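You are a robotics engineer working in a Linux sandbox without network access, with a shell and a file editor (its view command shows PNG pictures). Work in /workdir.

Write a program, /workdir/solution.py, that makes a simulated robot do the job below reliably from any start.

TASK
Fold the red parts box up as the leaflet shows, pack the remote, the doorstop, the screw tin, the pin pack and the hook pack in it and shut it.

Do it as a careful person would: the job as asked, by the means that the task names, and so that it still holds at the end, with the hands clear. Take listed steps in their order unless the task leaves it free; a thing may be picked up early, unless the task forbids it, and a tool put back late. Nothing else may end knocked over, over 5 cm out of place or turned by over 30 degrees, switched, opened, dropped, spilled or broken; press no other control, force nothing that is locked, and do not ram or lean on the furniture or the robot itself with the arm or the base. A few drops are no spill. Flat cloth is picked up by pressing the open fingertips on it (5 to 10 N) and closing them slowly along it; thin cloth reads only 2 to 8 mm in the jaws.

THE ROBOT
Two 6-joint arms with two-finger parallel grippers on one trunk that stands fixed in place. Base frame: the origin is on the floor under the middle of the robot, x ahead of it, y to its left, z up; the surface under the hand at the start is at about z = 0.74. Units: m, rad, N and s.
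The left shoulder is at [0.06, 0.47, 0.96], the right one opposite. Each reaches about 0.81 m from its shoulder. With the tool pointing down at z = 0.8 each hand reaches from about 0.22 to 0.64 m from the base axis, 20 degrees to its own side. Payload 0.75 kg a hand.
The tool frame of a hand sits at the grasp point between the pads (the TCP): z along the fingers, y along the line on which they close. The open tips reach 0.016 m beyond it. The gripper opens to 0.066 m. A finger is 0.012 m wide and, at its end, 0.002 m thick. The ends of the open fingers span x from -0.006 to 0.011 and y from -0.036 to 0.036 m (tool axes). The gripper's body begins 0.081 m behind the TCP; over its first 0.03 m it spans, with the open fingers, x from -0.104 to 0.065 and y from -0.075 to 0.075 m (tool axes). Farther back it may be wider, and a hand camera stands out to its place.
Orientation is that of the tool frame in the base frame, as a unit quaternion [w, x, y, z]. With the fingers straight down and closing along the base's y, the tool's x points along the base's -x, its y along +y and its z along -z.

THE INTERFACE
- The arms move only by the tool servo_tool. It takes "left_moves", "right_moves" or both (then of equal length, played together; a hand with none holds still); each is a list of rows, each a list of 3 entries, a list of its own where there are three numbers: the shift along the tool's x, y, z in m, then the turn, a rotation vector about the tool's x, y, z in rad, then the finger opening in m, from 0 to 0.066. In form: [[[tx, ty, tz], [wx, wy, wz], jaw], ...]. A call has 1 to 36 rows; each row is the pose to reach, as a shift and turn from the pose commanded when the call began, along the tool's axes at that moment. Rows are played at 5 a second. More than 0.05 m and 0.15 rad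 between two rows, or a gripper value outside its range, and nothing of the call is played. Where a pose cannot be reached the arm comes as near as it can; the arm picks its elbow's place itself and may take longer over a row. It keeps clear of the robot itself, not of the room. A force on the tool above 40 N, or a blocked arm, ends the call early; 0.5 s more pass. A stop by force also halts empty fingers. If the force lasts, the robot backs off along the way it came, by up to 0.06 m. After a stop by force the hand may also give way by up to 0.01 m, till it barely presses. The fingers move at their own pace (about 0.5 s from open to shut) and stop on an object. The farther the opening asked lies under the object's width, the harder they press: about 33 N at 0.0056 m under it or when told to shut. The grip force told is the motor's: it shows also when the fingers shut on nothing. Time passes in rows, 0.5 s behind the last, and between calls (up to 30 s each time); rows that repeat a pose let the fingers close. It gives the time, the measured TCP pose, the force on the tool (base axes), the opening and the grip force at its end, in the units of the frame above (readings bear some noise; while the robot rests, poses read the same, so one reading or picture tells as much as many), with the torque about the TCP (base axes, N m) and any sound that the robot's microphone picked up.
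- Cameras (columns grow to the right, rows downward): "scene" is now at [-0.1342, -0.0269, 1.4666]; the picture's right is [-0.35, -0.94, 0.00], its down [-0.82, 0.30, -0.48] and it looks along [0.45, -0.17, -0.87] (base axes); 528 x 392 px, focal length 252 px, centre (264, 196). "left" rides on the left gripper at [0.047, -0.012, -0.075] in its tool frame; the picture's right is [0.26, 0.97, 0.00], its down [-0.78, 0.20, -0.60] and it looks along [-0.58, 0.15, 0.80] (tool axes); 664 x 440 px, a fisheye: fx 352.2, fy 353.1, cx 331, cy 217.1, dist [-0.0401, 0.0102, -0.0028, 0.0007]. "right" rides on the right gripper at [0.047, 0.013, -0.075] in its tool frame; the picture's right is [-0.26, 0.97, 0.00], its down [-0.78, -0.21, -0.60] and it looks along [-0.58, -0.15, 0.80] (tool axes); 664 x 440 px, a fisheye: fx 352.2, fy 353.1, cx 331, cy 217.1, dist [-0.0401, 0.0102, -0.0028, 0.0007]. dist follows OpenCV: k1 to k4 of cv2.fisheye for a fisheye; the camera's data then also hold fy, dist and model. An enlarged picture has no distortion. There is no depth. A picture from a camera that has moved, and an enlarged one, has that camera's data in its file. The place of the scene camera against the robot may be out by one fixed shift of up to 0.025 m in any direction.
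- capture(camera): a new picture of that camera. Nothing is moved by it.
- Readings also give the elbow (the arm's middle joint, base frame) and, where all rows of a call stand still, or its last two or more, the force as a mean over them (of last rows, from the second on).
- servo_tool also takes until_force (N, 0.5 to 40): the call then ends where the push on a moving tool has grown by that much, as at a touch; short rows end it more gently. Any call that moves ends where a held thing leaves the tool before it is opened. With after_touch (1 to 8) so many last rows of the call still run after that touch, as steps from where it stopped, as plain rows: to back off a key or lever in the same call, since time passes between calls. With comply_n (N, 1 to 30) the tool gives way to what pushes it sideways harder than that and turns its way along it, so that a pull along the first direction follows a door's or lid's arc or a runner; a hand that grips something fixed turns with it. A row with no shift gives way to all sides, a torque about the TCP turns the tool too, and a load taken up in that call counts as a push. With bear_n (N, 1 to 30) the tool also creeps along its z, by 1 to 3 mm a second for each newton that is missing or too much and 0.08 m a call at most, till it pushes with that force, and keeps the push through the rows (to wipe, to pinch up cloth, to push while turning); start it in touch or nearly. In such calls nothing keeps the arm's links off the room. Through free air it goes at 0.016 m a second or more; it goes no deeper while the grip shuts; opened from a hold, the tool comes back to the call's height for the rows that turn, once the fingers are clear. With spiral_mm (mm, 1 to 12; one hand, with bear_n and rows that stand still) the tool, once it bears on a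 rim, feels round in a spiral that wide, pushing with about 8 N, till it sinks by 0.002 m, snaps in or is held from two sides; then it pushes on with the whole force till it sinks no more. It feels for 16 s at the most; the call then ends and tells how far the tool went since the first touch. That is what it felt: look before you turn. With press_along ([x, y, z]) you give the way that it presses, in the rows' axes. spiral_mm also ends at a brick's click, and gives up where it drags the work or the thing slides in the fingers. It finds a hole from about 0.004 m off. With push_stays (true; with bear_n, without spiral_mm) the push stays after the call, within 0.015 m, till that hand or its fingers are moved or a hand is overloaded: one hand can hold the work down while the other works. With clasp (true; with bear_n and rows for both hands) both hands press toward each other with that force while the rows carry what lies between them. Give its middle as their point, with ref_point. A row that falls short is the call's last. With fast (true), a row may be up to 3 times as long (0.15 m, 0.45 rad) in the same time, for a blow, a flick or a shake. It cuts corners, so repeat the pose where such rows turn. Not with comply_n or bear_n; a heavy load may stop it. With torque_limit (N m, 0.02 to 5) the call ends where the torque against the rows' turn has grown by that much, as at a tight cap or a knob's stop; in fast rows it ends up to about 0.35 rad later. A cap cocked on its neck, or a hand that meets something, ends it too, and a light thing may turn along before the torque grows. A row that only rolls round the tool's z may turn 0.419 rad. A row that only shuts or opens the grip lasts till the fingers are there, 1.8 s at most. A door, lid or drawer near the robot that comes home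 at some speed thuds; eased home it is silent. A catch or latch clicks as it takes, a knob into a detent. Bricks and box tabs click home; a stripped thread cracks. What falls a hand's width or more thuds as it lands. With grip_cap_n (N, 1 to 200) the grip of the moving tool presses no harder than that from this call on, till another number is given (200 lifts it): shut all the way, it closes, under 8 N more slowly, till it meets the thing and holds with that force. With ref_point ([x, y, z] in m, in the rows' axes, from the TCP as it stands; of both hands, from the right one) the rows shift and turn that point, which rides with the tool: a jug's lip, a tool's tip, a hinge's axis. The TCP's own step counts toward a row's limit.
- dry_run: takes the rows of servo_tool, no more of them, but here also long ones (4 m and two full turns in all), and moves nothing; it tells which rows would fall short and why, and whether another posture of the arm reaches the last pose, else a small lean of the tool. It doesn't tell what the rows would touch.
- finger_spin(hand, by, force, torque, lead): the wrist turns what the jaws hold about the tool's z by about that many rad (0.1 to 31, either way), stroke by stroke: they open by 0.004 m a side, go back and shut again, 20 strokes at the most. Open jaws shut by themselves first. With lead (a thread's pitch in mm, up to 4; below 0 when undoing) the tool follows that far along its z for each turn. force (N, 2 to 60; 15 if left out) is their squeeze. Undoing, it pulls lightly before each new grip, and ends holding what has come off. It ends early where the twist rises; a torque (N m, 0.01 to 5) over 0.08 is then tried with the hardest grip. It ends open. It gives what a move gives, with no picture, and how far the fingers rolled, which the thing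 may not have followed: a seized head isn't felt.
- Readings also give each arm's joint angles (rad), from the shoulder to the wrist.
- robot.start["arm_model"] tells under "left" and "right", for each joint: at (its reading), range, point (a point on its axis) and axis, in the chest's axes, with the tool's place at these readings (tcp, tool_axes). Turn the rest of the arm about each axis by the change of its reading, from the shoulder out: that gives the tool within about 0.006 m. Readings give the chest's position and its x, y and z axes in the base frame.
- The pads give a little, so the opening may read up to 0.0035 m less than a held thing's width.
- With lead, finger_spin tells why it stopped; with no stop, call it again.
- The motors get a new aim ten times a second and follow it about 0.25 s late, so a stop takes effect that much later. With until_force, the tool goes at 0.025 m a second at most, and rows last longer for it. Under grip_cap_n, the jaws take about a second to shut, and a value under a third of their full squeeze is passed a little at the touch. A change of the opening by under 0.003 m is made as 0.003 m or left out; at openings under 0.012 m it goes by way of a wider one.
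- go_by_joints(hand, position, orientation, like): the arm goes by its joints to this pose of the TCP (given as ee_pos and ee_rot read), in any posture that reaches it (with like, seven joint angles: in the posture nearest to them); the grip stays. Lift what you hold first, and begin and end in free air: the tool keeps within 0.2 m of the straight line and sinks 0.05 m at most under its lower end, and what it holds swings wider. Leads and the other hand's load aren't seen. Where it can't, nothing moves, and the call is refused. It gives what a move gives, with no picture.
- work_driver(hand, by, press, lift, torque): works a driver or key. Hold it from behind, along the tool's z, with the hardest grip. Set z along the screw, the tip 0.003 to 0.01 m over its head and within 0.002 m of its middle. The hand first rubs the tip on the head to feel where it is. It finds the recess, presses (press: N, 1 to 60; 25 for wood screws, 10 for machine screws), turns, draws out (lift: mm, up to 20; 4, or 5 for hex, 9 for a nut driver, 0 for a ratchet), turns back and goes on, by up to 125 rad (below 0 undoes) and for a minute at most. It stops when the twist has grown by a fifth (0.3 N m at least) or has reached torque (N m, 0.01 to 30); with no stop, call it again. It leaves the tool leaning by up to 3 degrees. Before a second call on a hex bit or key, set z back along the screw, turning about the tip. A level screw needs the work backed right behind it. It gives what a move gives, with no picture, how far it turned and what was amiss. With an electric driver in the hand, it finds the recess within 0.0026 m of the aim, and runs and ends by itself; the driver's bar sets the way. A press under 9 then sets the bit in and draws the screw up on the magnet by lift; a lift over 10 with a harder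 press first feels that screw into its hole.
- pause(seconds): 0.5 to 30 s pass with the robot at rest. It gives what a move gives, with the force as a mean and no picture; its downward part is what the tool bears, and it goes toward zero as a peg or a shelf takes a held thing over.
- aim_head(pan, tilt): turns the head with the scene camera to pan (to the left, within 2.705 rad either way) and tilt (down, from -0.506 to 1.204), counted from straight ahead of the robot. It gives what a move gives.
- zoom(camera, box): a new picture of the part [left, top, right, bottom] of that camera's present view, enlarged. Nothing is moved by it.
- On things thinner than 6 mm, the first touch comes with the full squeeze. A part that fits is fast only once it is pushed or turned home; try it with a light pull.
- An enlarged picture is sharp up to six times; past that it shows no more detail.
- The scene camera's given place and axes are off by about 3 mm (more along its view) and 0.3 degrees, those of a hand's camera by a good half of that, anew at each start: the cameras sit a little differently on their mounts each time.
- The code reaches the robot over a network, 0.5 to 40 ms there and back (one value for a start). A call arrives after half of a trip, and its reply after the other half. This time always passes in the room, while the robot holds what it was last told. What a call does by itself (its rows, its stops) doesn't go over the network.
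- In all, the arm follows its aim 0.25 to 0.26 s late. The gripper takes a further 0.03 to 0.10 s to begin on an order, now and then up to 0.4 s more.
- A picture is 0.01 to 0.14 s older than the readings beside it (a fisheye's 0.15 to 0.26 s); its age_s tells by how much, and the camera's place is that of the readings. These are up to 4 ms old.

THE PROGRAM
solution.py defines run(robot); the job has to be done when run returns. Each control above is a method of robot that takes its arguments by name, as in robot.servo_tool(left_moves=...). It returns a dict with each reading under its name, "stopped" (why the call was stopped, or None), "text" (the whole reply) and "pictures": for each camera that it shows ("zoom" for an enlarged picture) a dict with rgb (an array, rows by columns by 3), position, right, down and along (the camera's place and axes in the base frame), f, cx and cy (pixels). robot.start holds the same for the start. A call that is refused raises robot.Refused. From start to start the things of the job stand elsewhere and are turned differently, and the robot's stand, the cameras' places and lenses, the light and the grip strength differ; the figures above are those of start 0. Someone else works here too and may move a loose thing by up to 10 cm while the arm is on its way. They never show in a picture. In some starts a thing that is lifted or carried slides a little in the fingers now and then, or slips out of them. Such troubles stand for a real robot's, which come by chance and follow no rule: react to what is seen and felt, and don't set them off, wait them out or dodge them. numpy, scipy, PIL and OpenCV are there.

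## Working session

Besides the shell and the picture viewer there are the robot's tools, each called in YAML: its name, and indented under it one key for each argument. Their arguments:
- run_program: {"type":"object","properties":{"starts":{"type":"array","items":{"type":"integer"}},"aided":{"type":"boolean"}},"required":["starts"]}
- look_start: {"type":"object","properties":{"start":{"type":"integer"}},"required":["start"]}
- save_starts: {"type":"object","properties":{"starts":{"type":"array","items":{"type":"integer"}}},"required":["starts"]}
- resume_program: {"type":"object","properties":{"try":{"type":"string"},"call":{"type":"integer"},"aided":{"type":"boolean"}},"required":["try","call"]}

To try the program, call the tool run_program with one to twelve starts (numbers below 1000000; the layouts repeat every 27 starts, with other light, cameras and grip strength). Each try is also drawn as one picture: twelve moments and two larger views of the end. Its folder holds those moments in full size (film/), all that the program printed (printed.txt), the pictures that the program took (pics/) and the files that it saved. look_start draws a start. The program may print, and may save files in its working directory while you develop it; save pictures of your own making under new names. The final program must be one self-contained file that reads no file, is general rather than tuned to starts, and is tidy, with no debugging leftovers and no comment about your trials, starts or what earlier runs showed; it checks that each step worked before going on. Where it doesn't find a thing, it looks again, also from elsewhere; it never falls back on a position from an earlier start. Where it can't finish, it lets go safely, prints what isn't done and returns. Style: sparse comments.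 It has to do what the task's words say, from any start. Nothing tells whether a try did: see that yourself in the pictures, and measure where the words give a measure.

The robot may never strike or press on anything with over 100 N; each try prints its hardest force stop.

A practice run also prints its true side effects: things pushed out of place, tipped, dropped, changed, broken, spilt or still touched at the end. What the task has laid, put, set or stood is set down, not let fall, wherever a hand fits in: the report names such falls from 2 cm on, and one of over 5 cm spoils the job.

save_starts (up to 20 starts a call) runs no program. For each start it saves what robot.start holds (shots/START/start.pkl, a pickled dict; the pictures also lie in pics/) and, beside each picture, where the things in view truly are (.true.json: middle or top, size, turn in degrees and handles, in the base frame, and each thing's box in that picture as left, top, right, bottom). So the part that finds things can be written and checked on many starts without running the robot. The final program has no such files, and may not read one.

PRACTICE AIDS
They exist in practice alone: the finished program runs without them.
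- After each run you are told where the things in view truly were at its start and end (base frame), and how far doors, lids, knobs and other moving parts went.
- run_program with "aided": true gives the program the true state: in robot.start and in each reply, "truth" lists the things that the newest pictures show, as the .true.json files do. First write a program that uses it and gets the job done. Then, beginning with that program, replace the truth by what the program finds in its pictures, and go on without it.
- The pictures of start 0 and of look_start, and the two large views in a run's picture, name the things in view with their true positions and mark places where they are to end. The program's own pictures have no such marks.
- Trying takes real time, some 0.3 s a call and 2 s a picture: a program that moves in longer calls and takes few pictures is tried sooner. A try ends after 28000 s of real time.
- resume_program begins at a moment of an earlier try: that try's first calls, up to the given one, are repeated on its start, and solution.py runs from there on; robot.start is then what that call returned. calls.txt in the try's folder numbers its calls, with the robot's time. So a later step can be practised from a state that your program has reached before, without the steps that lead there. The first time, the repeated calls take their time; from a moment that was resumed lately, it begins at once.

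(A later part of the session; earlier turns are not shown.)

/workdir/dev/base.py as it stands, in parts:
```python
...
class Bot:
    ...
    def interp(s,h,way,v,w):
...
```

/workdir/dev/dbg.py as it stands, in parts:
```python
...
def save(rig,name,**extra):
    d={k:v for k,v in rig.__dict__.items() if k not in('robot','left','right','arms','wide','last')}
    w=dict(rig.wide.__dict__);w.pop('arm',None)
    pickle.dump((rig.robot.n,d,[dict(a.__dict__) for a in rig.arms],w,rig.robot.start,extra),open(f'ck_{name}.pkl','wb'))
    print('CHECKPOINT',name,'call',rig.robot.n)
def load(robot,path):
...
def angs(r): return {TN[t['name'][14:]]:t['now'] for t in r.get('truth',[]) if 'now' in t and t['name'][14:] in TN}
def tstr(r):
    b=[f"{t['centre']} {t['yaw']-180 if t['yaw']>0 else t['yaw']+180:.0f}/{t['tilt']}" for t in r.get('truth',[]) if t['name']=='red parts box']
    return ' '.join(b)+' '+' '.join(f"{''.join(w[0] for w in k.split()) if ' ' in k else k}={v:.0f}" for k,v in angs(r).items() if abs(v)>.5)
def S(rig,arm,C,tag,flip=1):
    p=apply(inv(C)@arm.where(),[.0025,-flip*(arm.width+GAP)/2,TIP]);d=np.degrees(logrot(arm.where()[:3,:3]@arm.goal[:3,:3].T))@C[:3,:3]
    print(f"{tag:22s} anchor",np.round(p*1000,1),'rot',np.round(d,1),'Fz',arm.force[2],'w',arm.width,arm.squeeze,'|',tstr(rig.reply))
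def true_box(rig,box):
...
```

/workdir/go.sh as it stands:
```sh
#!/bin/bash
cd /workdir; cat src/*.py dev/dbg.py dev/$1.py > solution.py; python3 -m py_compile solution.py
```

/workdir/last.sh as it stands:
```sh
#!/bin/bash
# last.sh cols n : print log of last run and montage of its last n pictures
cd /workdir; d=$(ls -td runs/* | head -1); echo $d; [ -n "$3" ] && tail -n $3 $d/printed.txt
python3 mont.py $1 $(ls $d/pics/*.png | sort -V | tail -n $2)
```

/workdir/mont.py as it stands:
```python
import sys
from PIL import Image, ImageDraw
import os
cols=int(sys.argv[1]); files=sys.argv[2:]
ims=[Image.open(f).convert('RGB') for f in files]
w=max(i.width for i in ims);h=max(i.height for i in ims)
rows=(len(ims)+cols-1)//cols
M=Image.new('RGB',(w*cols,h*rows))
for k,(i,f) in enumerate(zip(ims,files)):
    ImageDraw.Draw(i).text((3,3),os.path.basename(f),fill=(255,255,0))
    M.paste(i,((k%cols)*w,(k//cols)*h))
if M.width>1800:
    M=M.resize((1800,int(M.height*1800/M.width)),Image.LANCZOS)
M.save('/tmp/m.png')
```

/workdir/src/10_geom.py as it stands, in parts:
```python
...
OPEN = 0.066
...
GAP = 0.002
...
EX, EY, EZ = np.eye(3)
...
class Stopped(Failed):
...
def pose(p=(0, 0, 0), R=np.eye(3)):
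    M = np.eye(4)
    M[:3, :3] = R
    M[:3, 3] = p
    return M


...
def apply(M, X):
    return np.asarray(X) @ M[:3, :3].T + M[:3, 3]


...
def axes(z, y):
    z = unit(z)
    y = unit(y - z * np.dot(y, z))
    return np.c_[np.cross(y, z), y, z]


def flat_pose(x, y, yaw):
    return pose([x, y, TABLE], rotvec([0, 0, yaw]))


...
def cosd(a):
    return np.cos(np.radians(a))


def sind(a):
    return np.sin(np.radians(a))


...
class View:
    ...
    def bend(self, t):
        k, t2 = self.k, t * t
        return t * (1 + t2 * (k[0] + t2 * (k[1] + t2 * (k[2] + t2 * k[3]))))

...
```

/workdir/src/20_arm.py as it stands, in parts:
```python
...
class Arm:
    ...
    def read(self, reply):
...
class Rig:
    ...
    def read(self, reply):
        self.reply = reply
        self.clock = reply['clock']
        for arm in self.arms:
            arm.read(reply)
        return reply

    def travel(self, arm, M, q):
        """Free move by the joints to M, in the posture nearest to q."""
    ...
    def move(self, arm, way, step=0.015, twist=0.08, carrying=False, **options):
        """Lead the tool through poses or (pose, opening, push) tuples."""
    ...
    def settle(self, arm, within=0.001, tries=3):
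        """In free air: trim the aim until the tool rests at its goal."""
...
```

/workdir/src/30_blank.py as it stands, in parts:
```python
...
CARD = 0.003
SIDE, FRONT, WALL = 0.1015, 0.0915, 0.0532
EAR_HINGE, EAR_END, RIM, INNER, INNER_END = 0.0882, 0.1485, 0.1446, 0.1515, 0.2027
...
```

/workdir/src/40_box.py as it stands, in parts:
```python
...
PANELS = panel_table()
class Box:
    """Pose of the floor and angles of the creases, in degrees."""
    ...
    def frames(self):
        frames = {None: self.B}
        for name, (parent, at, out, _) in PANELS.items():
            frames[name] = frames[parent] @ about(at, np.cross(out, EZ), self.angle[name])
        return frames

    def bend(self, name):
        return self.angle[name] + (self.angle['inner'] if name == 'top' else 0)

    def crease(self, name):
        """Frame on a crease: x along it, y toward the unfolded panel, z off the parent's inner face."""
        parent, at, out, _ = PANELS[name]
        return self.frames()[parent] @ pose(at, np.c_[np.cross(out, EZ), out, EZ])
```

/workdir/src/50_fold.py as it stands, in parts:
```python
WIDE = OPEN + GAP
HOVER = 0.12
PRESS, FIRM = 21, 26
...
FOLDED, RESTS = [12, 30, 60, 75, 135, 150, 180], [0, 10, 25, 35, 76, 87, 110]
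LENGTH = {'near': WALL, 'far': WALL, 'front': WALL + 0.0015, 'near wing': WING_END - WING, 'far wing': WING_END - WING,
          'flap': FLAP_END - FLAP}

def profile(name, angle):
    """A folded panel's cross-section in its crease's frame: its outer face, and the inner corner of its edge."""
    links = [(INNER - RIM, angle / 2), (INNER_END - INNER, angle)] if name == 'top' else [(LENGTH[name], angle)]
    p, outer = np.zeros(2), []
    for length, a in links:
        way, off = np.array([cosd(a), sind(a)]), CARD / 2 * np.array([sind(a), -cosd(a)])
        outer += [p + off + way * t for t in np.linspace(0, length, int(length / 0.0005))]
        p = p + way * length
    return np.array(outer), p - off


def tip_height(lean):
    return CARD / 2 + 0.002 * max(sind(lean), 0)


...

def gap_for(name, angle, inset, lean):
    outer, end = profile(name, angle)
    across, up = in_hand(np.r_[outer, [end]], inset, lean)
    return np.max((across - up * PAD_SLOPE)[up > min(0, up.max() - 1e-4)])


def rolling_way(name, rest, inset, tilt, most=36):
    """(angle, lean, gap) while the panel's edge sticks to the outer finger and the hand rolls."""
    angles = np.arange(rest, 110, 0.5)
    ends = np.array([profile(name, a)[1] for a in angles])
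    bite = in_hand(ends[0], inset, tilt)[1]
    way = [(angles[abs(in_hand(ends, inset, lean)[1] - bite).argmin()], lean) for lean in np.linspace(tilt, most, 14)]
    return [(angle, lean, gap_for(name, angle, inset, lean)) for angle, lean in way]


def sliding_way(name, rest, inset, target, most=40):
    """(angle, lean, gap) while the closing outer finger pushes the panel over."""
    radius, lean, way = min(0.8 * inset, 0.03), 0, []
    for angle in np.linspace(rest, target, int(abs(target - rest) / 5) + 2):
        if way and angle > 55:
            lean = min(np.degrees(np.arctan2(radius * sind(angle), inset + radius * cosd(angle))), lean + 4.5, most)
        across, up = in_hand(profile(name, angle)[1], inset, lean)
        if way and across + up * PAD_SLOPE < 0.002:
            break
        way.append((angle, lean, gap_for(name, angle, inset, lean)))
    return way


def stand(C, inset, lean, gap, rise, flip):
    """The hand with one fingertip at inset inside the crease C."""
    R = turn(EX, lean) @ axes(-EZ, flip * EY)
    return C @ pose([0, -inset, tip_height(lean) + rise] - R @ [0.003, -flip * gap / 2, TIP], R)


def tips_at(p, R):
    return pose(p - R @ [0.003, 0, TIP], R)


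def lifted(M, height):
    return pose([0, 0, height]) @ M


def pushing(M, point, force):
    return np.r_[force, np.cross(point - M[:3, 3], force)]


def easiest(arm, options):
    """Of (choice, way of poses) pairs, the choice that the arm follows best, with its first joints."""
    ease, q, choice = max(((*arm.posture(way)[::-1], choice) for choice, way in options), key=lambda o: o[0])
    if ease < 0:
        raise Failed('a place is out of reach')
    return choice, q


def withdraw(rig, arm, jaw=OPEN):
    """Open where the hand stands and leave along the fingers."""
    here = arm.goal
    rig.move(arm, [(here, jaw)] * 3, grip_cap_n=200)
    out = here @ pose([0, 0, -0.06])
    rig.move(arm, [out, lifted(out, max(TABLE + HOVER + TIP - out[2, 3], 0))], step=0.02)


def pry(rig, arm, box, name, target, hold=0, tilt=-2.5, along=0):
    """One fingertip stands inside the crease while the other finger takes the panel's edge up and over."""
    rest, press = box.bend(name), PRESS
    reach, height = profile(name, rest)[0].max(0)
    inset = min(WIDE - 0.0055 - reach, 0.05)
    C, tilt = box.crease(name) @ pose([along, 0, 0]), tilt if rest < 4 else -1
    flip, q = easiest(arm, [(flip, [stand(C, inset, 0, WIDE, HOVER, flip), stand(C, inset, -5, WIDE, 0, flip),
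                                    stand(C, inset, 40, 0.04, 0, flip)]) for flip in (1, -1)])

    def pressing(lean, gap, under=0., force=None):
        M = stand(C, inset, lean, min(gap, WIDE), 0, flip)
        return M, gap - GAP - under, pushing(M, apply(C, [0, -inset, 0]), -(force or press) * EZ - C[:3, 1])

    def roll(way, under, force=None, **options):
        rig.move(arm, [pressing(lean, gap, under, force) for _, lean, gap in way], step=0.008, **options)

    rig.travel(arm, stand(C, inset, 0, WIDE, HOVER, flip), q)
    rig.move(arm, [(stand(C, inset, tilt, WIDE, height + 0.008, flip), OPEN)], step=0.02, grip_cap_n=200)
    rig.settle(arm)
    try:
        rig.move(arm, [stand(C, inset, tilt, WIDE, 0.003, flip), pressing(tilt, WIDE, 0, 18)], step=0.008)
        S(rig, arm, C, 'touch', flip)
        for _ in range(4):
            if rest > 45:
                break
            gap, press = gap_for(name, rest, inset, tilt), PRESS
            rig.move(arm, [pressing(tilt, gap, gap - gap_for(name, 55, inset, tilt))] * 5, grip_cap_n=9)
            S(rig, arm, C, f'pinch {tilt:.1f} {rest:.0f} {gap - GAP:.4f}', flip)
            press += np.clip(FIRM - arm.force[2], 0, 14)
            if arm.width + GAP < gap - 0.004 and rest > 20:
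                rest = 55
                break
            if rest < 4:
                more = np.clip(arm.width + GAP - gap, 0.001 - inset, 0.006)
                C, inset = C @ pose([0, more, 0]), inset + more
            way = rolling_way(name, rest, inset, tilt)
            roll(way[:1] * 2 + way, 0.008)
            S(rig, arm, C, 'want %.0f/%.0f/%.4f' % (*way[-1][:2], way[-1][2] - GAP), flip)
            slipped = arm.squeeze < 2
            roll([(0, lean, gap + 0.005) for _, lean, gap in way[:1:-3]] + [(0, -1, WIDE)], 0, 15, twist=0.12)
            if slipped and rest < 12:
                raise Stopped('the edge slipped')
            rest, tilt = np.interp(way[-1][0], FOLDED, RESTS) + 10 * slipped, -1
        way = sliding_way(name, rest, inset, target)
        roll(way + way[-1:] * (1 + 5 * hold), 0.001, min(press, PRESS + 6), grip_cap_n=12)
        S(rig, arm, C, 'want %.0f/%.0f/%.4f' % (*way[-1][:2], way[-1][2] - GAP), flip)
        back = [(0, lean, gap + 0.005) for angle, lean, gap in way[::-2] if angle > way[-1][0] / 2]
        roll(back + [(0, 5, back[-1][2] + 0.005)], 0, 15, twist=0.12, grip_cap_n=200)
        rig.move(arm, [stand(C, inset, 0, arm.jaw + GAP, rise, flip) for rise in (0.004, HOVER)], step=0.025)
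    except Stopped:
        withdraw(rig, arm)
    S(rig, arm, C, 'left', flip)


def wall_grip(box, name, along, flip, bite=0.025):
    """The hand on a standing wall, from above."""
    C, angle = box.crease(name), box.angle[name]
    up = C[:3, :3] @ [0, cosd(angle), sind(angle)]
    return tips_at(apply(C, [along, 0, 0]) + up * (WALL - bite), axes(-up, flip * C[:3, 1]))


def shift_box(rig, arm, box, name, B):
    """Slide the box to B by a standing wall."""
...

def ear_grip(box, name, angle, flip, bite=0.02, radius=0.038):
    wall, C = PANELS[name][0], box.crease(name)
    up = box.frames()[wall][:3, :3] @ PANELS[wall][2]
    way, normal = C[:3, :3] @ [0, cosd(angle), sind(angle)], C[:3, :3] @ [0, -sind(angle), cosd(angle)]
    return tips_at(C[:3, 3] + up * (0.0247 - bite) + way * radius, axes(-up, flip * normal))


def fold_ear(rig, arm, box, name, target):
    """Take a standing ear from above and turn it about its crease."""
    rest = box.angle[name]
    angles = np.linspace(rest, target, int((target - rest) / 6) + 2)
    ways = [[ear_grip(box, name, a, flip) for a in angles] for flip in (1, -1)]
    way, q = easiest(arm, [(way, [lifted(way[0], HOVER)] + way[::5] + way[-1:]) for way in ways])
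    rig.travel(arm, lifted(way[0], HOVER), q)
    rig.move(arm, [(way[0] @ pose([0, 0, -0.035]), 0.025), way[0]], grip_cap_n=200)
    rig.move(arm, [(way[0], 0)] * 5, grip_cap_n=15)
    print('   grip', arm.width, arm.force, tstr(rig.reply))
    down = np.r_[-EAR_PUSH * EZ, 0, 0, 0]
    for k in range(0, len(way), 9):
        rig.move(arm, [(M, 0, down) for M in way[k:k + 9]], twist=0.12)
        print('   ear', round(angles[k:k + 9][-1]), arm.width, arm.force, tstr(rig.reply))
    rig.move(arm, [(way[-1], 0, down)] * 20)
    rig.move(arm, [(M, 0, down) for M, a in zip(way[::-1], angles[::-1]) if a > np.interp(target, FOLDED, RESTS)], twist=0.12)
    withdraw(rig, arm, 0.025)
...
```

```bash
cd /workdir && head -22 $(ls -td runs/* | head -1)/printed.txt
```

```text
touch                  anchor [-0.7 -6.7  1.4] rot [ 0.4  0.1 -0.2] Fz 23.2 w 0.0658 0.3 | [0.399, -0.267, 0.741] 1/0 near=78
pinch -2.5 0 0.0602    anchor [-0.8 -7.5  1.6] rot [ 0.6  0.1 -0.2] Fz 15.2 w 0.0577 7.7 | [0.398, -0.267, 0.741] 1/0 near=78
want 44/36/0.0542      anchor [ 0.8 -7.2  1.1] rot [-1.   0.2 -0.6] Fz 15.3 w 0.0451 0.1 | [0.396, -0.268, 0.741] 1/0 near=77
left                   anchor [ -0.1  -7.1 117. ] rot [-0.4 -0.1  0.2] Fz -5.9 w 0.0661 0.0 | [0.394, -0.268, 0.742] 1/0 near=77
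touch                  anchor [-0.5 -8.8  1.4] rot [ 0.2  0.1 -0.2] Fz 23.3 w 0.0661 0.0 | [0.394, -0.268, 0.741] 1/0 near=77
pinch -2.5 0 0.0602    anchor [-0.4 -9.1  1.7] rot [ 0.6  0.3 -0.3] Fz 15.0 w 0.0596 7.4 | [0.394, -0.268, 0.741] 1/0 near=77
want 45/36/0.0555      anchor [ 0.8 -9.8  1.2] rot [-0.9  0.5 -0.8] Fz 17.7 w 0.0462 0.1 | [0.392, -0.268, 0.741] 1/0 far=2 near=77
left                   anchor [ -1.6  -8.5 117.7] rot [-0.1  0.1  0.2] Fz -6.1 w 0.0661 0.1 | [0.391, -0.268, 0.742] 1/0 far=2 near=77
touch                  anchor [-0.5 -9.   1.5] rot [0.  0.1 0.2] Fz 22.8 w 0.0658 0.1 | [0.391, -0.268, 0.741] 1/0 far=2 near=77
pinch -2.5 2 0.0604    anchor [-0.4 -9.   1.6] rot [0.4 0.3 0.2] Fz 13.8 w 0.0599 7.3 | [0.392, -0.268, 0.741] 0/0 far=2 near=77
want 47/36/0.0559      anchor [  1.3 -11.7   1.3] rot [-0.5  0.2 -0.5] Fz 16.5 w 0.0563 7.1 | [0.388, -0.268, 0.741] 0/0 far=44 near=77
pinch -1.0 18 0.0560   anchor [  1.3 -12.6   1.6] rot [-0.5 -0.2  0.3] Fz 17.5 w 0.0546 7.4 | [0.386, -0.269, 0.741] 0/0 far=18 near=77
want 62/36/0.0504      anchor [  1.3 -12.3   1.6] rot [-0.7 -0.1 -0.1] Fz 13.7 w 0.0493 6.1 | [0.384, -0.269, 0.741] 0/0 far=58 near=77
pinch -1.0 27 0.0525   anchor [  0.7 -12.6   1.4] rot [-0.8 -0.3  0.2] Fz 18.9 w 0.0479 2.2 | [0.382, -0.27, 0.741] 0/0 far=27 near=77
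want 115/40/0.0140     anchor [  0.9 -13.3   0.9] rot [-0.7  0.3 -0.2] Fz 30.7 w 0.0106 0.1 | [0.382, -0.27, 0.741] 0/0 far=114 near=77 nfe=-1
left                   anchor [  0.4  -9.8 120.3] rot [-0.4 -0.1 -0. ] Fz -5.6 w 0.0442 0.1 | [0.382, -0.27, 0.742] 0/0 far=60 near=77
touch                  anchor [  0.3 -35.7   1.2] rot [-0.2 -0.  -0.5] Fz 25.6 w 0.0661 0.0 | [0.382, -0.27, 0.741] 0/0 far=60 near=77
STOP 120 servo_tool stopped in row 19 (right hand): the held thing left the tool; the commanded pose is now the measured one
want 135/40/0.0221     anchor [  0.6 -33.9   1.3] rot [-0.2  0.3 -0.3] Fz 15.8 w 0.021 1.0 | [0.381, -0.27, 0.741] 0/0 far=136 ffe=-2 fbe=-2 near=77 nfe=-1
left                   anchor [ -2.  -34.3 125.7] rot [ 0.6  0.7 -0.4] Fz -6.4 w 0.0644 0.1 | [0.378, -0.27, 0.742] 0/0 far=78 ffe=-1 fbe=-1 near=77 nfe=-1
CHECKPOINT far call 124
   grip 0.0022 [-0.7 -5.3  1.1] [0.378, -0.27, 0.742] 0/0 nfe=-1 near=77 ffe=-1 nbe=-1 far=78
```

```bash
cd /workdir && python3 - <<'EOF'
s=open('src/50_fold.py').read()
a=s.index('def profile(');b=s.index('def tip_height')
s=s[:a]+'''class Section:
    """A panel's cross-section in its crease's frame, as its fold's angle changes."""

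    def __init__(self, box, name):
        self.name, self.rest = name, box.bend(name)
        self.rim = box.angle['top'], box.bend('top')
        self.share = (self.rim[0] + 15) / (self.rim[1] + 30)

    def __call__(self, angle):
        """Its outer face, and the corner that a finger's pad takes hold of."""
        if self.name == 'top':
            links = [(INNER - RIM, angle * self.share), (INNER_END - INNER, angle)]
        elif self.name == 'front':
            links = [(RIM - FRONT, angle), (INNER - RIM, angle + self.rim[0]), (0.02, angle + self.rim[1])]
        else:
            links = [(LENGTH[self.name], angle)]
        p, outer = np.zeros(2), []
        for length, a in links:
            way, off = np.array([cosd(a), sind(a)]), CARD / 2 * np.array([sind(a), -cosd(a)])
            outer.append([p + off + way * t for t in np.linspace(0, length, int(length / 0.0005))])
            p = p + way * length
        return np.concatenate(outer), outer[2][0] if self.name == 'front' else p - off


'''+s[b:]
s=s.replace("def gap_for(name, angle, inset, lean):\n    outer, end = profile(name, angle)","def gap_for(section, angle, inset, lean):\n    outer, end = section(angle)")
s=s.replace("def rolling_way(name,","def rolling_way(section,").replace("def sliding_way(name,","def sliding_way(section,")
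s=s.replace("profile(name, a)","section(a)").replace("profile(name, angle)","section(angle)").replace("gap_for(name,","gap_for(section,")
s=s.replace("rolling_way(name,","rolling_way(section,").replace("sliding_way(name,","sliding_way(section,")
s=s.replace("    rest, press = box.bend(name), PRESS\n    reach, height = profile(name, rest)[0].max(0)","    section, rest, press = Section(box, name), box.bend(name), PRESS\n    reach, height = section(rest)[0].max(0)\n    height += 0.04 * (name == 'front')")
s=s.replace("'front': WALL + 0.0015, ","")
s=s.replace("grip_cap_n=9)","grip_cap_n=12)").replace("* EZ - C[:3, 1])","* EZ - 2 * C[:3, 1])")
a=s.index('def ear_grip(')
s=s[:a]+'''def ear_grip(box, name, angle, flip, bite=0.02, radius=0.038):
    """The hand on an ear from above, holding its wall about upright."""
    wall, held = PANELS[name][0], Box(box.B)
    held.angle[wall] = np.interp(angle, [0, 60], [92, 83])
    C, up = held.crease(name), held.frames()[wall][:3, :3] @ PANELS[wall][2]
    way, normal = C[:3, :3] @ [0, cosd(angle), sind(angle)], C[:3, :3] @ [0, -sind(angle), cosd(angle)]
    return tips_at(C[:3, 3] + up * (0.0247 - bite) + way * radius, axes(-up, flip * normal))


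def fold_ear(rig, arm, box, name, target):
    """Take a standing ear from above and turn it about its crease."""
    rest = box.angle[name]
    angles = np.linspace(rest, target, int((target - rest) / 6) + 2)
    ways = [[ear_grip(box, name, a, flip) for a in angles] for flip in (1, -1)]
    way, q = easiest(arm, [(way, [lifted(way[0], HOVER)] + way[::5] + way[-1:]) for way in ways])
    rig.travel(arm, lifted(way[0], HOVER), q)
    rig.move(arm, [(way[0] @ pose([0, 0, -0.035]), 0.05), way[0]], grip_cap_n=200)
    rig.move(arm, [(way[0], 0)] * 5, grip_cap_n=15)
    print('   grip', arm.width, arm.force, tstr(rig.reply))
    back = [M for M, a in zip(way, angles) if a > np.interp(target, FOLDED, RESTS)][::-1]
    rig.move(arm, [(M, 0, np.r_[-3 * EZ, 0, 0, 0]) for M in way + way[-1:] * 20 + back], twist=0.12)
    withdraw(rig, arm, 0.025)
'''
open('src/50_fold.py','w').write(s)
EOF
cat > dev/e14.py <<'EOF'
def run(robot):
    rig,e=load(robot,'/workdir/runs/035_start4/ck_ears.pkl');L,R=rig.arms;box=Box(e['B']);arm=R
    true_box(rig,box);fold_ear(rig,arm,box,'near back ear',150)
    true_box(rig,box);print(tstr(rig.last));save(rig,'ears',B=box.B)
    name='top'
    for k in range(4):
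        b=box.bend(name)
        pry(rig,arm,box,name,170 if b>45 else 125,4*(b>45))
        true_box(rig,box);print(tstr(rig.last))
        if b>45: break
    save(rig,'rim',B=box.B)
EOF
./go.sh e14
```

```text
(no output)
```

resume_program:
  try: "035_start4"
  call: 169
  aided: true

```text
start 4: the program ran to its end; ended at 400 s after 49 calls; force stops 1, the hardest at 40 N; side effects: none; picture: runs/036_start4/film.png
truly, at the start (base frame, m): red parts box middle [0.404, -0.175, 0.741], turned 174.0 degrees; remote middle [0.368, 0.081, 0.749], turned 91.0 degrees; red parts box inside top [0.404, -0.177, 0.743], turned 174.0 degrees; doorstop middle [0.33, 0.168, 0.751], turned -145.0 degrees; screw tin middle [0.478, 0.163, 0.75], turned -118.0 degrees; pin pack middle [0.584, 0.048, 0.75], turned 72.0 degrees; hook pack middle [0.697, 0.181, 0.75], turned 92.0 degrees; red parts box right side middle [0.277, -0.162, 0.741], turned to 0.0 degrees (shut 90.0, open 0.0); red parts box right front ear middle [0.289, -0.045, 0.741], turned to -0.0 degrees (shut 90.0, open 0.0); red parts box front wall middle [0.416, -0.057, 0.741], turned to -0.0 degrees (shut 90.0, open 0.0); red parts box right back ear middle [0.265, -0.279, 0.741], turned to 0.0 degrees (shut 90.0, open 0.0); red parts box back wall middle [0.393, -0.293, 0.741], turned to -0.0 degrees (shut 90.0, open 0.0); red parts box wall top middle [0.419, -0.027, 0.741], turned to -0.0 degrees (shut 90.0, open 0.0); red parts box inner wall middle [0.422, 0.002, 0.741], turned to -0.0 degrees (shut 90.0, open 0.0); red parts box left side middle [0.532, -0.188, 0.741], turned to 0.0 degrees (shut 90.0, open 0.0); red parts box left front ear middle [0.544, -0.071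, 0.741], turned to -0.0 degrees (shut 90.0, open 0.0)
truly, at the end (base frame, m): red parts box middle [0.359, -0.269, 0.742], turned -170.0 degrees; remote middle [0.368, 0.081, 0.749], turned 91.0 degrees; red parts box inside top [0.36, -0.27, 0.743], turned -170.0 degrees; doorstop middle [0.33, 0.168, 0.751], turned -145.0 degrees; screw tin middle [0.478, 0.163, 0.75], turned -118.0 degrees; pin pack middle [0.584, 0.048, 0.75], turned 72.0 degrees; hook pack middle [0.697, 0.181, 0.75], turned 92.0 degrees; red parts box inner wall middle [0.334, -0.12, 0.768], turned to 90.3 degrees (shut 90.0, open 0.0); red parts box wall top middle [0.334, -0.123, 0.742], turned to 1.5 degrees (shut 90.0, open 0.0); red parts box left front ear middle [0.422, -0.166, 0.774], turned to 85.6 degrees (shut 90.0, open 0.0); red parts box front wall middle [0.339, -0.152, 0.741], turned to 0.0 degrees (shut 90.0, open 0.0); red parts box right front ear middle [0.267, -0.193, 0.774], turned to 84.8 degrees (shut 90.0, open 0.0); red parts box left side middle [0.465, -0.251, 0.768], turned to 77.8 degrees (shut 90.0, open 0.0); red parts box right side middle [0.254, -0.287, 0.768], turned to 77.8 degrees (shut 90.0, open 0.0); red parts box left back ear middle [0.452, -0.345, 0.774], turned to 84.9 degrees (shut 90.0, open 0.0); red parts box right back ear middle [0.297, -0.375, 0.773], turned to 78.2 degrees (shut 90.0, open 0.0)
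truly, parts that move: red parts box right side turns from 90 (shut) to 0 (open) degrees: 0 at the start, 0 to 91.7 on the way, 77.8 at the end; red parts box right front ear turns from 90 (shut) to 0 (open) degrees: -0 at the start, -0.9 to 147.3 on the way, 84.8 at the end; red parts box front wall turns from 90 (shut) to 0 (open) degrees: -0 at the start, -0.7 to 0.5 on the way, 0 at the end; red parts box right back ear turns from 90 (shut) to 0 (open) degrees: 0 at the start, -1.1 to 137.2 on the way, 78.2 at the end; red parts box back wall turns from 90 (shut) to 0 (open) degrees: -0 at the start, -0.8 to 0.4 on the way, -0.1 at the end; red parts box wall top turns from 90 (shut) to 0 (open) degrees: -0 at the start, -0.2 to 12.2 on the way, 1.5 at the end; red parts box inner wall turns from 90 (shut) to 0 (open) degrees: -0 at the start, -0 to 154.9 on the way, 90.3 at the end; red parts box left side turns from 90 (shut) to 0 (open) degrees: 0 at the start, 0 to 135.5 on the way, 77.8 at the end
ner=14 ffe=86 nfe=85 far=78 near=78 fbe=85 nbe=78
want 72/36/0.0486      anchor [-1.3 -7.2  1.1] rot [-0.2  0.  -0.1] Fz 32.3 w 0.0501 11.6 | [0.358, -0.259, 0.742] 9/0 inner=50 top=5 ffe=86 nfe=85 far=78 near=78 fbe=85 nbe=78
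pinch -1.0 33 0.0515   anchor [-1.1 -6.6  1.2] rot [-0.   0.2 -0. ] Fz 14.9 w 0.0487 12.7 | [0.358, -0.26, 0.742] 10/0 inner=22 ffe=86 nfe=85 far=78 near=78 fbe=85 nbe=78
want 79/36/0.0442      anchor [-1.2 -6.2  1.4] rot [-0.7 -0.2  0.2] Fz 32.5 w 0.044 11.9 | [0.358, -0.262, 0.742] 10/0 inner=57 top=2 ffe=86 nfe=85 far=78 near=78 fbe=85 nbe=78
STOP 197 servo_tool stopped in row 19 (right hand): the force on the tool passed its limit at 40 N (the readings are from after the stop); the commanded pose is now the measured one
left                   anchor [  3.1 -53.6 106.3] rot [ 0.7 -0.4 -0.3] Fz -7.4 w 0.0658 0.0 | [0.359, -0.268, 0.742] 10/0 ffe=86 inner=32 front=-1 nfe=85 top=1 far=78 near=78 fbe=85 nbe=78
[0.359, -0.268, 0.742] 10/0 ffe=86 inner=32 front=-1 nfe=85 top=1 far=78 near=78 fbe=85 nbe=78
touch                  anchor [ -0.4 -12.6   1.7] rot [-0.4 -0.  -0.3] Fz 29.7 w 0.0661 1.1 | [0.359, -0.268, 0.742] 10/0 inner=32 top=1 ffe=86 nfe=85 far=78 near=78 fbe=85 nbe=78
pinch -1.0 32 0.0575   anchor [ -0.1 -12.5   1.9] rot [-0.7  0.3 -0.2] Fz 21.2 w 0.0479 6.0 | [0.359, -0.268, 0.742] 10/0 inner=44 top=4 ffe=86 nfe=85 far=78 near=78 fbe=85 nbe=78
want 125/40/0.0143     anchor [  0.3 -12.6   2.1] rot [-0.5  0.2 -0.2] Fz 30.2 w 0.0118 0.3 | [0.359, -0.268, 0.742] 10/0 inner=131 top=8 ffe=86 nfe=85 far=78 near=78 fbe=85 nbe=78
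left                   anchor [  0.9 -10.2 120.9] rot [-0.1  0.  -0.1] Fz -5.6 w 0.0526 0.1 | [0.359, -0.269, 0.742] 10/0 inner=66 top=1 ffe=86 nfe=85 far=78 near=78 fbe=85 nbe=78
[0.359, -0.269, 0.742] 10/0 inner=66 top=1 ffe=86 nfe=85 far=78 near=78 fbe=85 nbe=78
touch                  anchor [ -1.2 -36.6   1.3] rot [-0.4  0.2 -0.2] Fz 27.1 w 0.0658 0.1 | [0.359, -0.269, 0.742] 10/0 top=1 inner=66 ffe=86 nfe=85 far=78 near=78 fbe=85 nbe=78
want 165/40/0.0130     anchor [ -0.6 -35.2   1.8] rot [-0.2  0.2 -0.3] Fz 24.7 w 0.0118 1.8 | [0.359, -0.268, 0.742] 10/0 inner=155 top=12 ffe=86 nfe=85 far=78 near=78 fbe=85 nbe=78
left                   anchor [  0.8 -33.8 121.8] rot [-0.2 -0.  -0.1] Fz -6.9 w 0.0638 0.2 | [0.359, -0.269, 0.742] 10/0 inner=90 top=2 ffe=86 nfe=85 far=78 near=78 fbe=85 nbe=78
[0.359, -0.269, 0.742] 10/0 inner=90 top=2 ffe=86 nfe=85 far=78 near=78 fbe=85 nbe=78
CHECKPOINT rim call 218
```

```bash
cd /workdir && head -14 runs/036_start4/printed.txt | cut -c1-190; head -22 runs/036_start4/trace.txt | cut -c1-200; ./last.sh 2 2
```

```text
   grip 0.0022 [ 2.6 -0.4  2.5] [0.376, -0.274, 0.742] -4/0 nbe=-1 near=92 fbe=85 nfe=85 far=78
[0.357, -0.252, 0.742] 9/0 nbe=79 near=78 fbe=85 nfe=85 far=78 ffe=86
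CHECKPOINT ears call 178
touch                  anchor [-1.1 -6.   1. ] rot [-0.2  0.4 -0.2] Fz 27.5 w 0.0661 0.8 | [0.357, -0.252, 0.742] 9/0 ffe=86 nfe=85 far=78 near=78 fbe=85 nbe=79
pinch -2.5 0 0.0602    anchor [-1.2 -5.6  1.3] rot [ 0.2  0.2 -0.2] Fz 15.2 w 0.0619 12.0 | [0.357, -0.252, 0.742] 9/0 top=1 ffe=86 nfe=85 far=78 near=78 fbe=85 nbe=79
want 46/36/0.0581      anchor [-2.3 -5.   1.4] rot [-0.7 -0.1  0.1] Fz 25.1 w 0.0532 6.5 | [0.357, -0.257, 0.742] 9/0 inner=28 top=12 ffe=86 nfe=85 far=78 near=78 fbe=85 nbe=78
pinch -1.0 18 0.0585   anchor [-2.2 -6.4  1. ] rot [-0.1  0.4 -0.7] Fz 16.9 w 0.0543 12.5 | [0.357, -0.259, 0.742] 9/0 inner=8 ffe=86 nfe=85 far=78 near=78 fbe=85 nbe=78
want 62/36/0.0534      anchor [-1.8 -6.8  1.4] rot [-0.5  0.5 -0.6] Fz 27.1 w 0.0524 10.7 | [0.357, -0.259, 0.742] 9/0 inner=38 top=9 ffe=86 nfe=85 far=78 near=78 fbe=85 nbe=78
pinch -1.0 26 0.0548   anchor [-1.8 -6.5  1. ] rot [ 0.1  0.2 -0.1] Fz 15.4 w 0.0524 12.3 | [0.358, -0.259, 0.742] 9/0 inner=14 ffe=86 nfe=85 far=78 near=78 fbe=85 nbe=78
want 72/36/0.0486      anchor [-1.3 -7.2  1.1] rot [-0.2  0.  -0.1] Fz 32.3 w 0.0501 11.6 | [0.358, -0.259, 0.742] 9/0 inner=50 top=5 ffe=86 nfe=85 far=78 near=78 fbe=85 nbe=78
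pinch -1.0 33 0.0515   anchor [-1.1 -6.6  1.2] rot [-0.   0.2 -0. ] Fz 14.9 w 0.0487 12.7 | [0.358, -0.26, 0.742] 10/0 inner=22 ffe=86 nfe=85 far=78 near=78 fbe=85 nbe=78
want 79/36/0.0442      anchor [-1.2 -6.2  1.4] rot [-0.7 -0.2  0.2] Fz 32.5 w 0.044 11.9 | [0.358, -0.262, 0.742] 10/0 inner=57 top=2 ffe=86 nfe=85 far=78 near=78 fbe=85 nbe=78
STOP 197 servo_tool stopped in row 19 (right hand): the force on the tool passed its limit at 40 N (the readings are from after the stop); the commanded pose is now the measured one
left                   anchor [  3.1 -53.6 106.3] rot [ 0.7 -0.4 -0.3] Fz -7.4 w 0.0658 0.0 | [0.359, -0.268, 0.742] 10/0 ffe=86 inner=32 front=-1 nfe=85 top=1 far=78 near=78 fbe=85 nbe=78
171 t=292 go_by r n=0 p=[ 269. -394.  909.] z=[-0.    0.02 -1.  ] w=0.0252 0.1 F=[7.6, 1.7, 0.6] | [0.38, -0.276, 0.742] -4/0 nbe=-1 near=78 fbe=86 nfe=85 far=78
172 t=295 servo r n=9 p=[ 268. -397.  788.] z=[-0.01  0.01 -1.  ] w=0.0501 0.0 F=[2.1, 0.2, 4.0] | [0.38, -0.276, 0.742] -4/0 nbe=-1 near=78 fbe=86 nfe=85 far=78
173 t=298 servo r n=5 p=[ 267. -396.  786.] z=[-0.01  0.01 -1.  ] w=0.0022 15.1 F=[2.6, -0.4, 2.5] | [0.376, -0.274, 0.742] -4/0 nbe=-1 near=92 fbe=85 nfe=85 far=78
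174 t=306 servo r n=36 p=[ 288. -321.  788.] z=[ 0.13 -0.   -0.99] w=0.0025 15.5 F=[5.9, 3.1, 4.7] | [0.356, -0.254, 0.741] 9/0 nbe=137 near=86 nfe=85 fbe=85 far=78
175 t=311 servo r n=22 p=[ 305. -355.  793.] z=[ 0.14  0.01 -0.99] w=0.0022 15.7 F=[6.3, 4.9, -6.1] | [0.357, -0.252, 0.742] 9/0 nbe=79 back=-1 near=83 fbe=85 nfe=85 far=78
176 t=312 servo r n=3 p=[ 305. -355.  794.] z=[ 0.14  0.01 -0.99] w=0.0252 0.0 F=[4.5, 2.1, -7.3] | [0.357, -0.252, 0.742] 9/0 nbe=79 near=78 fbe=85 nfe=85 far=78
177 t=313 servo r n=5 p=[ 299. -354.  878.] z=[ 0.14  0.01 -0.99] w=0.0252 0.1 F=[-0.1, -1.0, -6.6] | [0.357, -0.252, 0.742] 9/0 nbe=79 near=78 fbe=85 nfe=85 far=78 ffe=86
179 t=315 go_by r n=0 p=[331. -77. 879.] z=[ 0.01  0.03 -1.  ] w=0.0252 0.1 F=[-7.4, -9.8, -1.3] | [0.357, -0.252, 0.742] 9/0 ffe=86 nfe=85 far=78 near=78 fbe=85 nbe=79
180 t=317 servo r n=6 p=[332. -79. 763.] z=[ 0.02 -0.02 -1.  ] w=0.0658 0.1 F=[-5.0, -8.4, 3.5] | [0.357, -0.252, 0.742] 9/0 ffe=86 nfe=85 far=78 near=78 fbe=85 nbe=79
181 t=318 servo r n=1 p=[333. -74. 764.] z=[ 0.02 -0.   -1.  ] w=0.0658 0.0 F=[-6.5, -8.5, 4.1] | [0.357, -0.252, 0.742] 9/0 ffe=86 nfe=85 far=78 near=78 fbe=85 nbe=79
182 t=318 servo r n=1 p=[333. -78. 762.] z=[ 0.02 -0.02 -1.  ] w=0.0658 0.1 F=[0.7, 2.5, 1.1] | [0.357, -0.252, 0.742] 9/0 ffe=86 nfe=85 far=78 near=78 fbe=85 nbe=79
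183 t=319 servo r n=1 p=[331. -78. 762.] z=[ 0.01 -0.02 -1.  ] w=0.0658 0.0 F=[-1.0, -2.3, 1.1] | [0.357, -0.252, 0.742] 9/0 ffe=86 nfe=85 far=78 near=78 fbe=85 nbe=79
184 t=320 servo r n=4 p=[331. -78. 756.] z=[ 0.01 -0.02 -1.  ] w=0.0661 0.8 F=[0.5, 4.1, 27.5] | [0.357, -0.252, 0.742] 9/0 ffe=86 nfe=85 far=78 near=78 fbe=85 nbe=79
185 t=322 servo r n=5 p=[332. -80. 757.] z=[ 0.01 -0.01 -1.  ] w=0.0619 12.0 F=[2.9, 8.8, 15.2] | [0.357, -0.252, 0.742] 9/0 top=1 ffe=86 nfe=85 far=78 near=78 fbe=85 nbe=79
186 t=327 servo r n=17 p=[ 336. -102.  770.] z=[-0.06  0.57 -0.82] w=0.0532 6.5 F=[2.6, 9.1, 25.1] | [0.357, -0.257, 0.742] 9/0 inner=28 top=12 ffe=86 nfe=85 far=78 near=78 fbe=85 nbe=78
187 t=329 servo r n=11 p=[331. -79. 757.] z=[ 0.    0.01 -1.  ] w=0.0647 0.1 F=[-7.3, -5.7, 20.9] | [0.357, -0.259, 0.742] 9/0 inner=8 ffe=86 nfe=85 far=78 near=78 fbe=85 nbe=78
188 t=331 servo r n=5 p=[331. -84. 757.] z=[ 0.    0.01 -1.  ] w=0.0543 12.5 F=[-0.2, 3.8, 16.9] | [0.357, -0.259, 0.742] 9/0 inner=8 ffe=86 nfe=85 far=78 near=78 fbe=85 nbe=78
189 t=335 servo r n=17 p=[ 337. -104.  770.] z=[-0.06  0.58 -0.82] w=0.0524 10.7 F=[0.6, 5.5, 27.1] | [0.357, -0.259, 0.742] 9/0 inner=38 top=9 ffe=86 nfe=85 far=78 near=78 fbe=85 nbe=78
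190 t=338 servo r n=11 p=[331. -78. 757.] z=[ 0.01  0.01 -1.  ] w=0.0658 0.1 F=[-5.2, -3.8, 18.5] | [0.357, -0.259, 0.742] 9/0 inner=14 ffe=86 nfe=85 far=78 near=78 fbe=85 nbe=78
191 t=339 servo r n=5 p=[332. -84. 757.] z=[ 0.01  0.01 -1.  ] w=0.0524 12.3 F=[1.2, 6.0, 15.4] | [0.358, -0.259, 0.742] 9/0 inner=14 ffe=86 nfe=85 far=78 near=78 fbe=85 nbe=78
192 t=344 servo r n=17 p=[ 338. -105.  769.] z=[-0.06  0.58 -0.81] w=0.0501 11.6 F=[0.2, 6.0, 32.3] | [0.358, -0.259, 0.742] 9/0 inner=50 top=5 ffe=86 nfe=85 far=78 near=78 fbe=85 nbe=78
193 t=346 servo r n=11 p=[332. -79. 757.] z=[ 0.    0.01 -1.  ] w=0.0658 0.1 F=[-6.5, -5.8, 19.5] | [0.358, -0.26, 0.742] 9/0 inner=22 ffe=86 nfe=85 far=78 near=78 fbe=85 nbe=78
runs/036_start4
```

View /tmp/m.png

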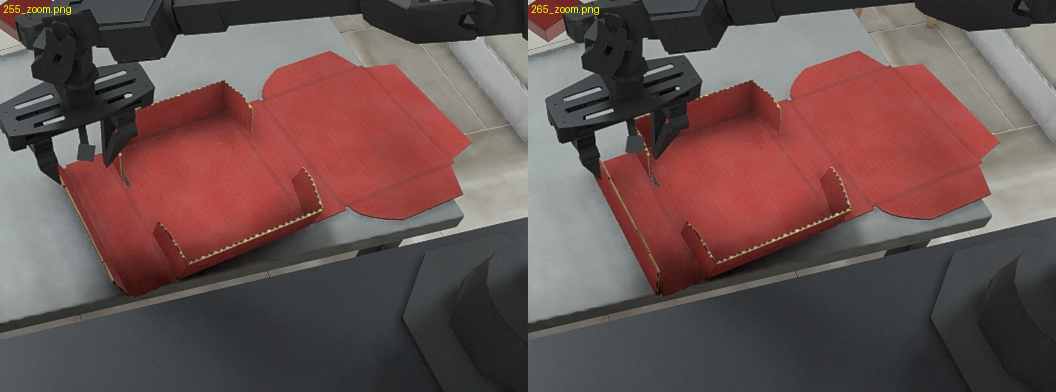

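```bash
cd /workdir && python3 - <<'EOF'
s=open('src/50_fold.py').read()
a=s.index('class Section:');b=s.index('def tip_height')
s=s[:a]+'''class Section:
    """A panel's cross-section in its crease's frame, as its fold's angle changes."""

    def __init__(self, box, name):
        rim = [(RIM - FRONT, 0), (INNER - RIM, box.angle['top']), (0.003, box.angle['top'] + box.angle['inner'])]
        self.links = rim if name == 'front' else [(LENGTH[name], 0)]

    def __call__(self, angle):
        """Its outer face, and the corner that a finger's pad takes hold of."""
        p, outer = np.zeros(2), []
        for length, more in self.links:
            a = angle + more
            way, off = np.array([cosd(a), sind(a)]), CARD / 2 * np.array([sind(a), -cosd(a)])
            outer += [p + off + way * t for t in np.linspace(0, length, int(length / 0.0005))]
            p = p + way * length
        return np.array(outer), outer[-1] if len(self.links) > 1 else p - off


'''+s[b:]
s=s.replace("LENGTH = {'near': WALL, 'far': WALL, ","LENGTH = {'near': WALL, 'far': WALL, 'inner': INNER_END - INNER, ")
a=s.index('def pry(');b=s.index('def wall_grip')
new='''def pry(rig, arm, box, name, target, hold=0, tilt=-2.5, along=0):
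    """One fingertip stands inside the crease while the other finger takes the panel's edge up and over."""
    section, rest, press = Section(box, name), box.angle[name], PRESS
    reach, height = section(rest)[0].max(0)
    slack, clear = (0.001, 0.055) if name == 'front' else (0.0055, 0.008)
    inset = min(WIDE - slack - reach, 0.05)
    C, tilt = box.crease(name) @ pose([along, 0, 0]), tilt if rest < 4 else -1
    flip, q = easiest(arm, [(flip, [stand(C, inset, 0, WIDE, HOVER, flip), stand(C, inset, -5, WIDE, 0, flip),
                                    stand(C, inset, 40, 0.04, 0, flip)]) for flip in (1, -1)])

    def pressing(lean, gap, under=0., force=None):
        M = stand(C, inset, lean, min(gap, WIDE), 0, flip)
        return M, gap - GAP - under, pushing(M, apply(C, [0, -inset, 0]), -(force or press) * EZ - 2 * C[:3, 1])

    def roll(way, under, force=None, **options):
        rig.move(arm, [pressing(lean, gap, under, force) for _, lean, gap in way], step=0.008, **options)

    outside = inset - (0.0055 - slack) * 1.5
    rig.travel(arm, stand(C, outside, 0, WIDE, HOVER, flip), q)
    rig.move(arm, [(stand(C, outside, tilt, WIDE, rise, flip), OPEN) for rise in (height + clear, 0.008)], step=0.02,
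             grip_cap_n=200)
    rig.settle(arm)
    try:
        rig.move(arm, [stand(C, inset, tilt, WIDE, 0.004, flip), pressing(tilt, WIDE, 0, 18)], step=0.004)
        S(rig, arm, C, 'touch', flip)
        for _ in range(6):
            if rest > 45:
                break
            gap, press = gap_for(section, rest, inset, tilt), PRESS
            rig.move(arm, [pressing(tilt, gap, gap - gap_for(section, 55, inset, tilt))] * 5, grip_cap_n=12)
            S(rig, arm, C, f'pinch {tilt:.1f} {rest:.0f} {gap - GAP:.4f}', flip)
            if arm.width + GAP < gap_for(section, 42, inset, tilt) and rest > 15:
                rest = 50
                break
            press += np.clip(FIRM - arm.force[2], 0, 14) * (rest < 10)
            if rest < 4:
                more = np.clip(arm.width + GAP - gap, 0.001 - inset, 0.006)
                C, inset = C @ pose([0, more, 0]), inset + more
            way = rolling_way(section, rest, inset, tilt)
            roll(way[:1] * 2 + way, 0.008)
            S(rig, arm, C, 'want %.0f/%.0f/%.4f' % (*way[-1][:2], way[-1][2] - GAP), flip)
            slipped = arm.squeeze < 2
            roll([(0, lean, gap + 0.005) for _, lean, gap in way[:1:-3]] + [(0, -1, WIDE)], 0, 15, twist=0.12)
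            if slipped and rest < 12:
                raise Stopped('the edge slipped')
            rest, tilt = min(np.interp(way[-1][0], FOLDED, RESTS), 30), -1
        else:
            raise Stopped('the edge sticks')
        way = sliding_way(section, rest, inset, target)
        roll(way + way[-1:] * (1 + 5 * hold), 0.001, PRESS, grip_cap_n=12)
        S(rig, arm, C, 'want %.0f/%.0f/%.4f' % (*way[-1][:2], way[-1][2] - GAP), flip)
        back = [(0, lean, gap + 0.005) for angle, lean, gap in way[::-2] if angle > way[-1][0] / 2]
        roll(back + [(0, 5, back[-1][2] + 0.005)], 0, 15, twist=0.12, grip_cap_n=200)
        rig.move(arm, [stand(C, inset, 0, arm.jaw + GAP, rise, flip) for rise in (0.004, HOVER)], step=0.025)
    except Stopped:
        withdraw(rig, arm)
    S(rig, arm, C, 'left', flip)


'''
s=s[:a]+new+s[b:]
open('src/50_fold.py','w').write(s)
s=open('src/40_box.py').read()
a=s.index('    def bend(');b=s.index('    def crease(')
open('src/40_box.py','w').write(s[:a]+s[b:])
s=open('dev/dbg.py').read()
s=s.replace("for k,v in angs(r).items() if abs(v)>.5)","for k,v in sorted(angs(r).items()) if abs(v)>.5 and k not in QUIET)").replace("def tstr(r):","QUIET=[]\ndef tstr(r):")
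open('dev/dbg.py','w').write(s)
EOF
cat > dev/e15.py <<'EOF'
def run(robot):
    rig,e=load(robot,'/workdir/runs/036_start4/ck_rim.pkl');L,R=rig.arms;box=Box(e['B']);arm=R
    QUIET.extend(['near back ear','far back ear'])
    true_box(rig,box)
    shift_box(rig,arm,box,'near',flat_pose(.39,-.24,0))
    true_box(rig,box);save(rig,'rim',B=box.B)
    name='front'
    pry(rig,arm,box,name,75,0)
    true_box(rig,box);print(tstr(rig.last))
    save(rig,'front',B=box.B)
EOF
./go.sh e15
```

```text
(no output)
```

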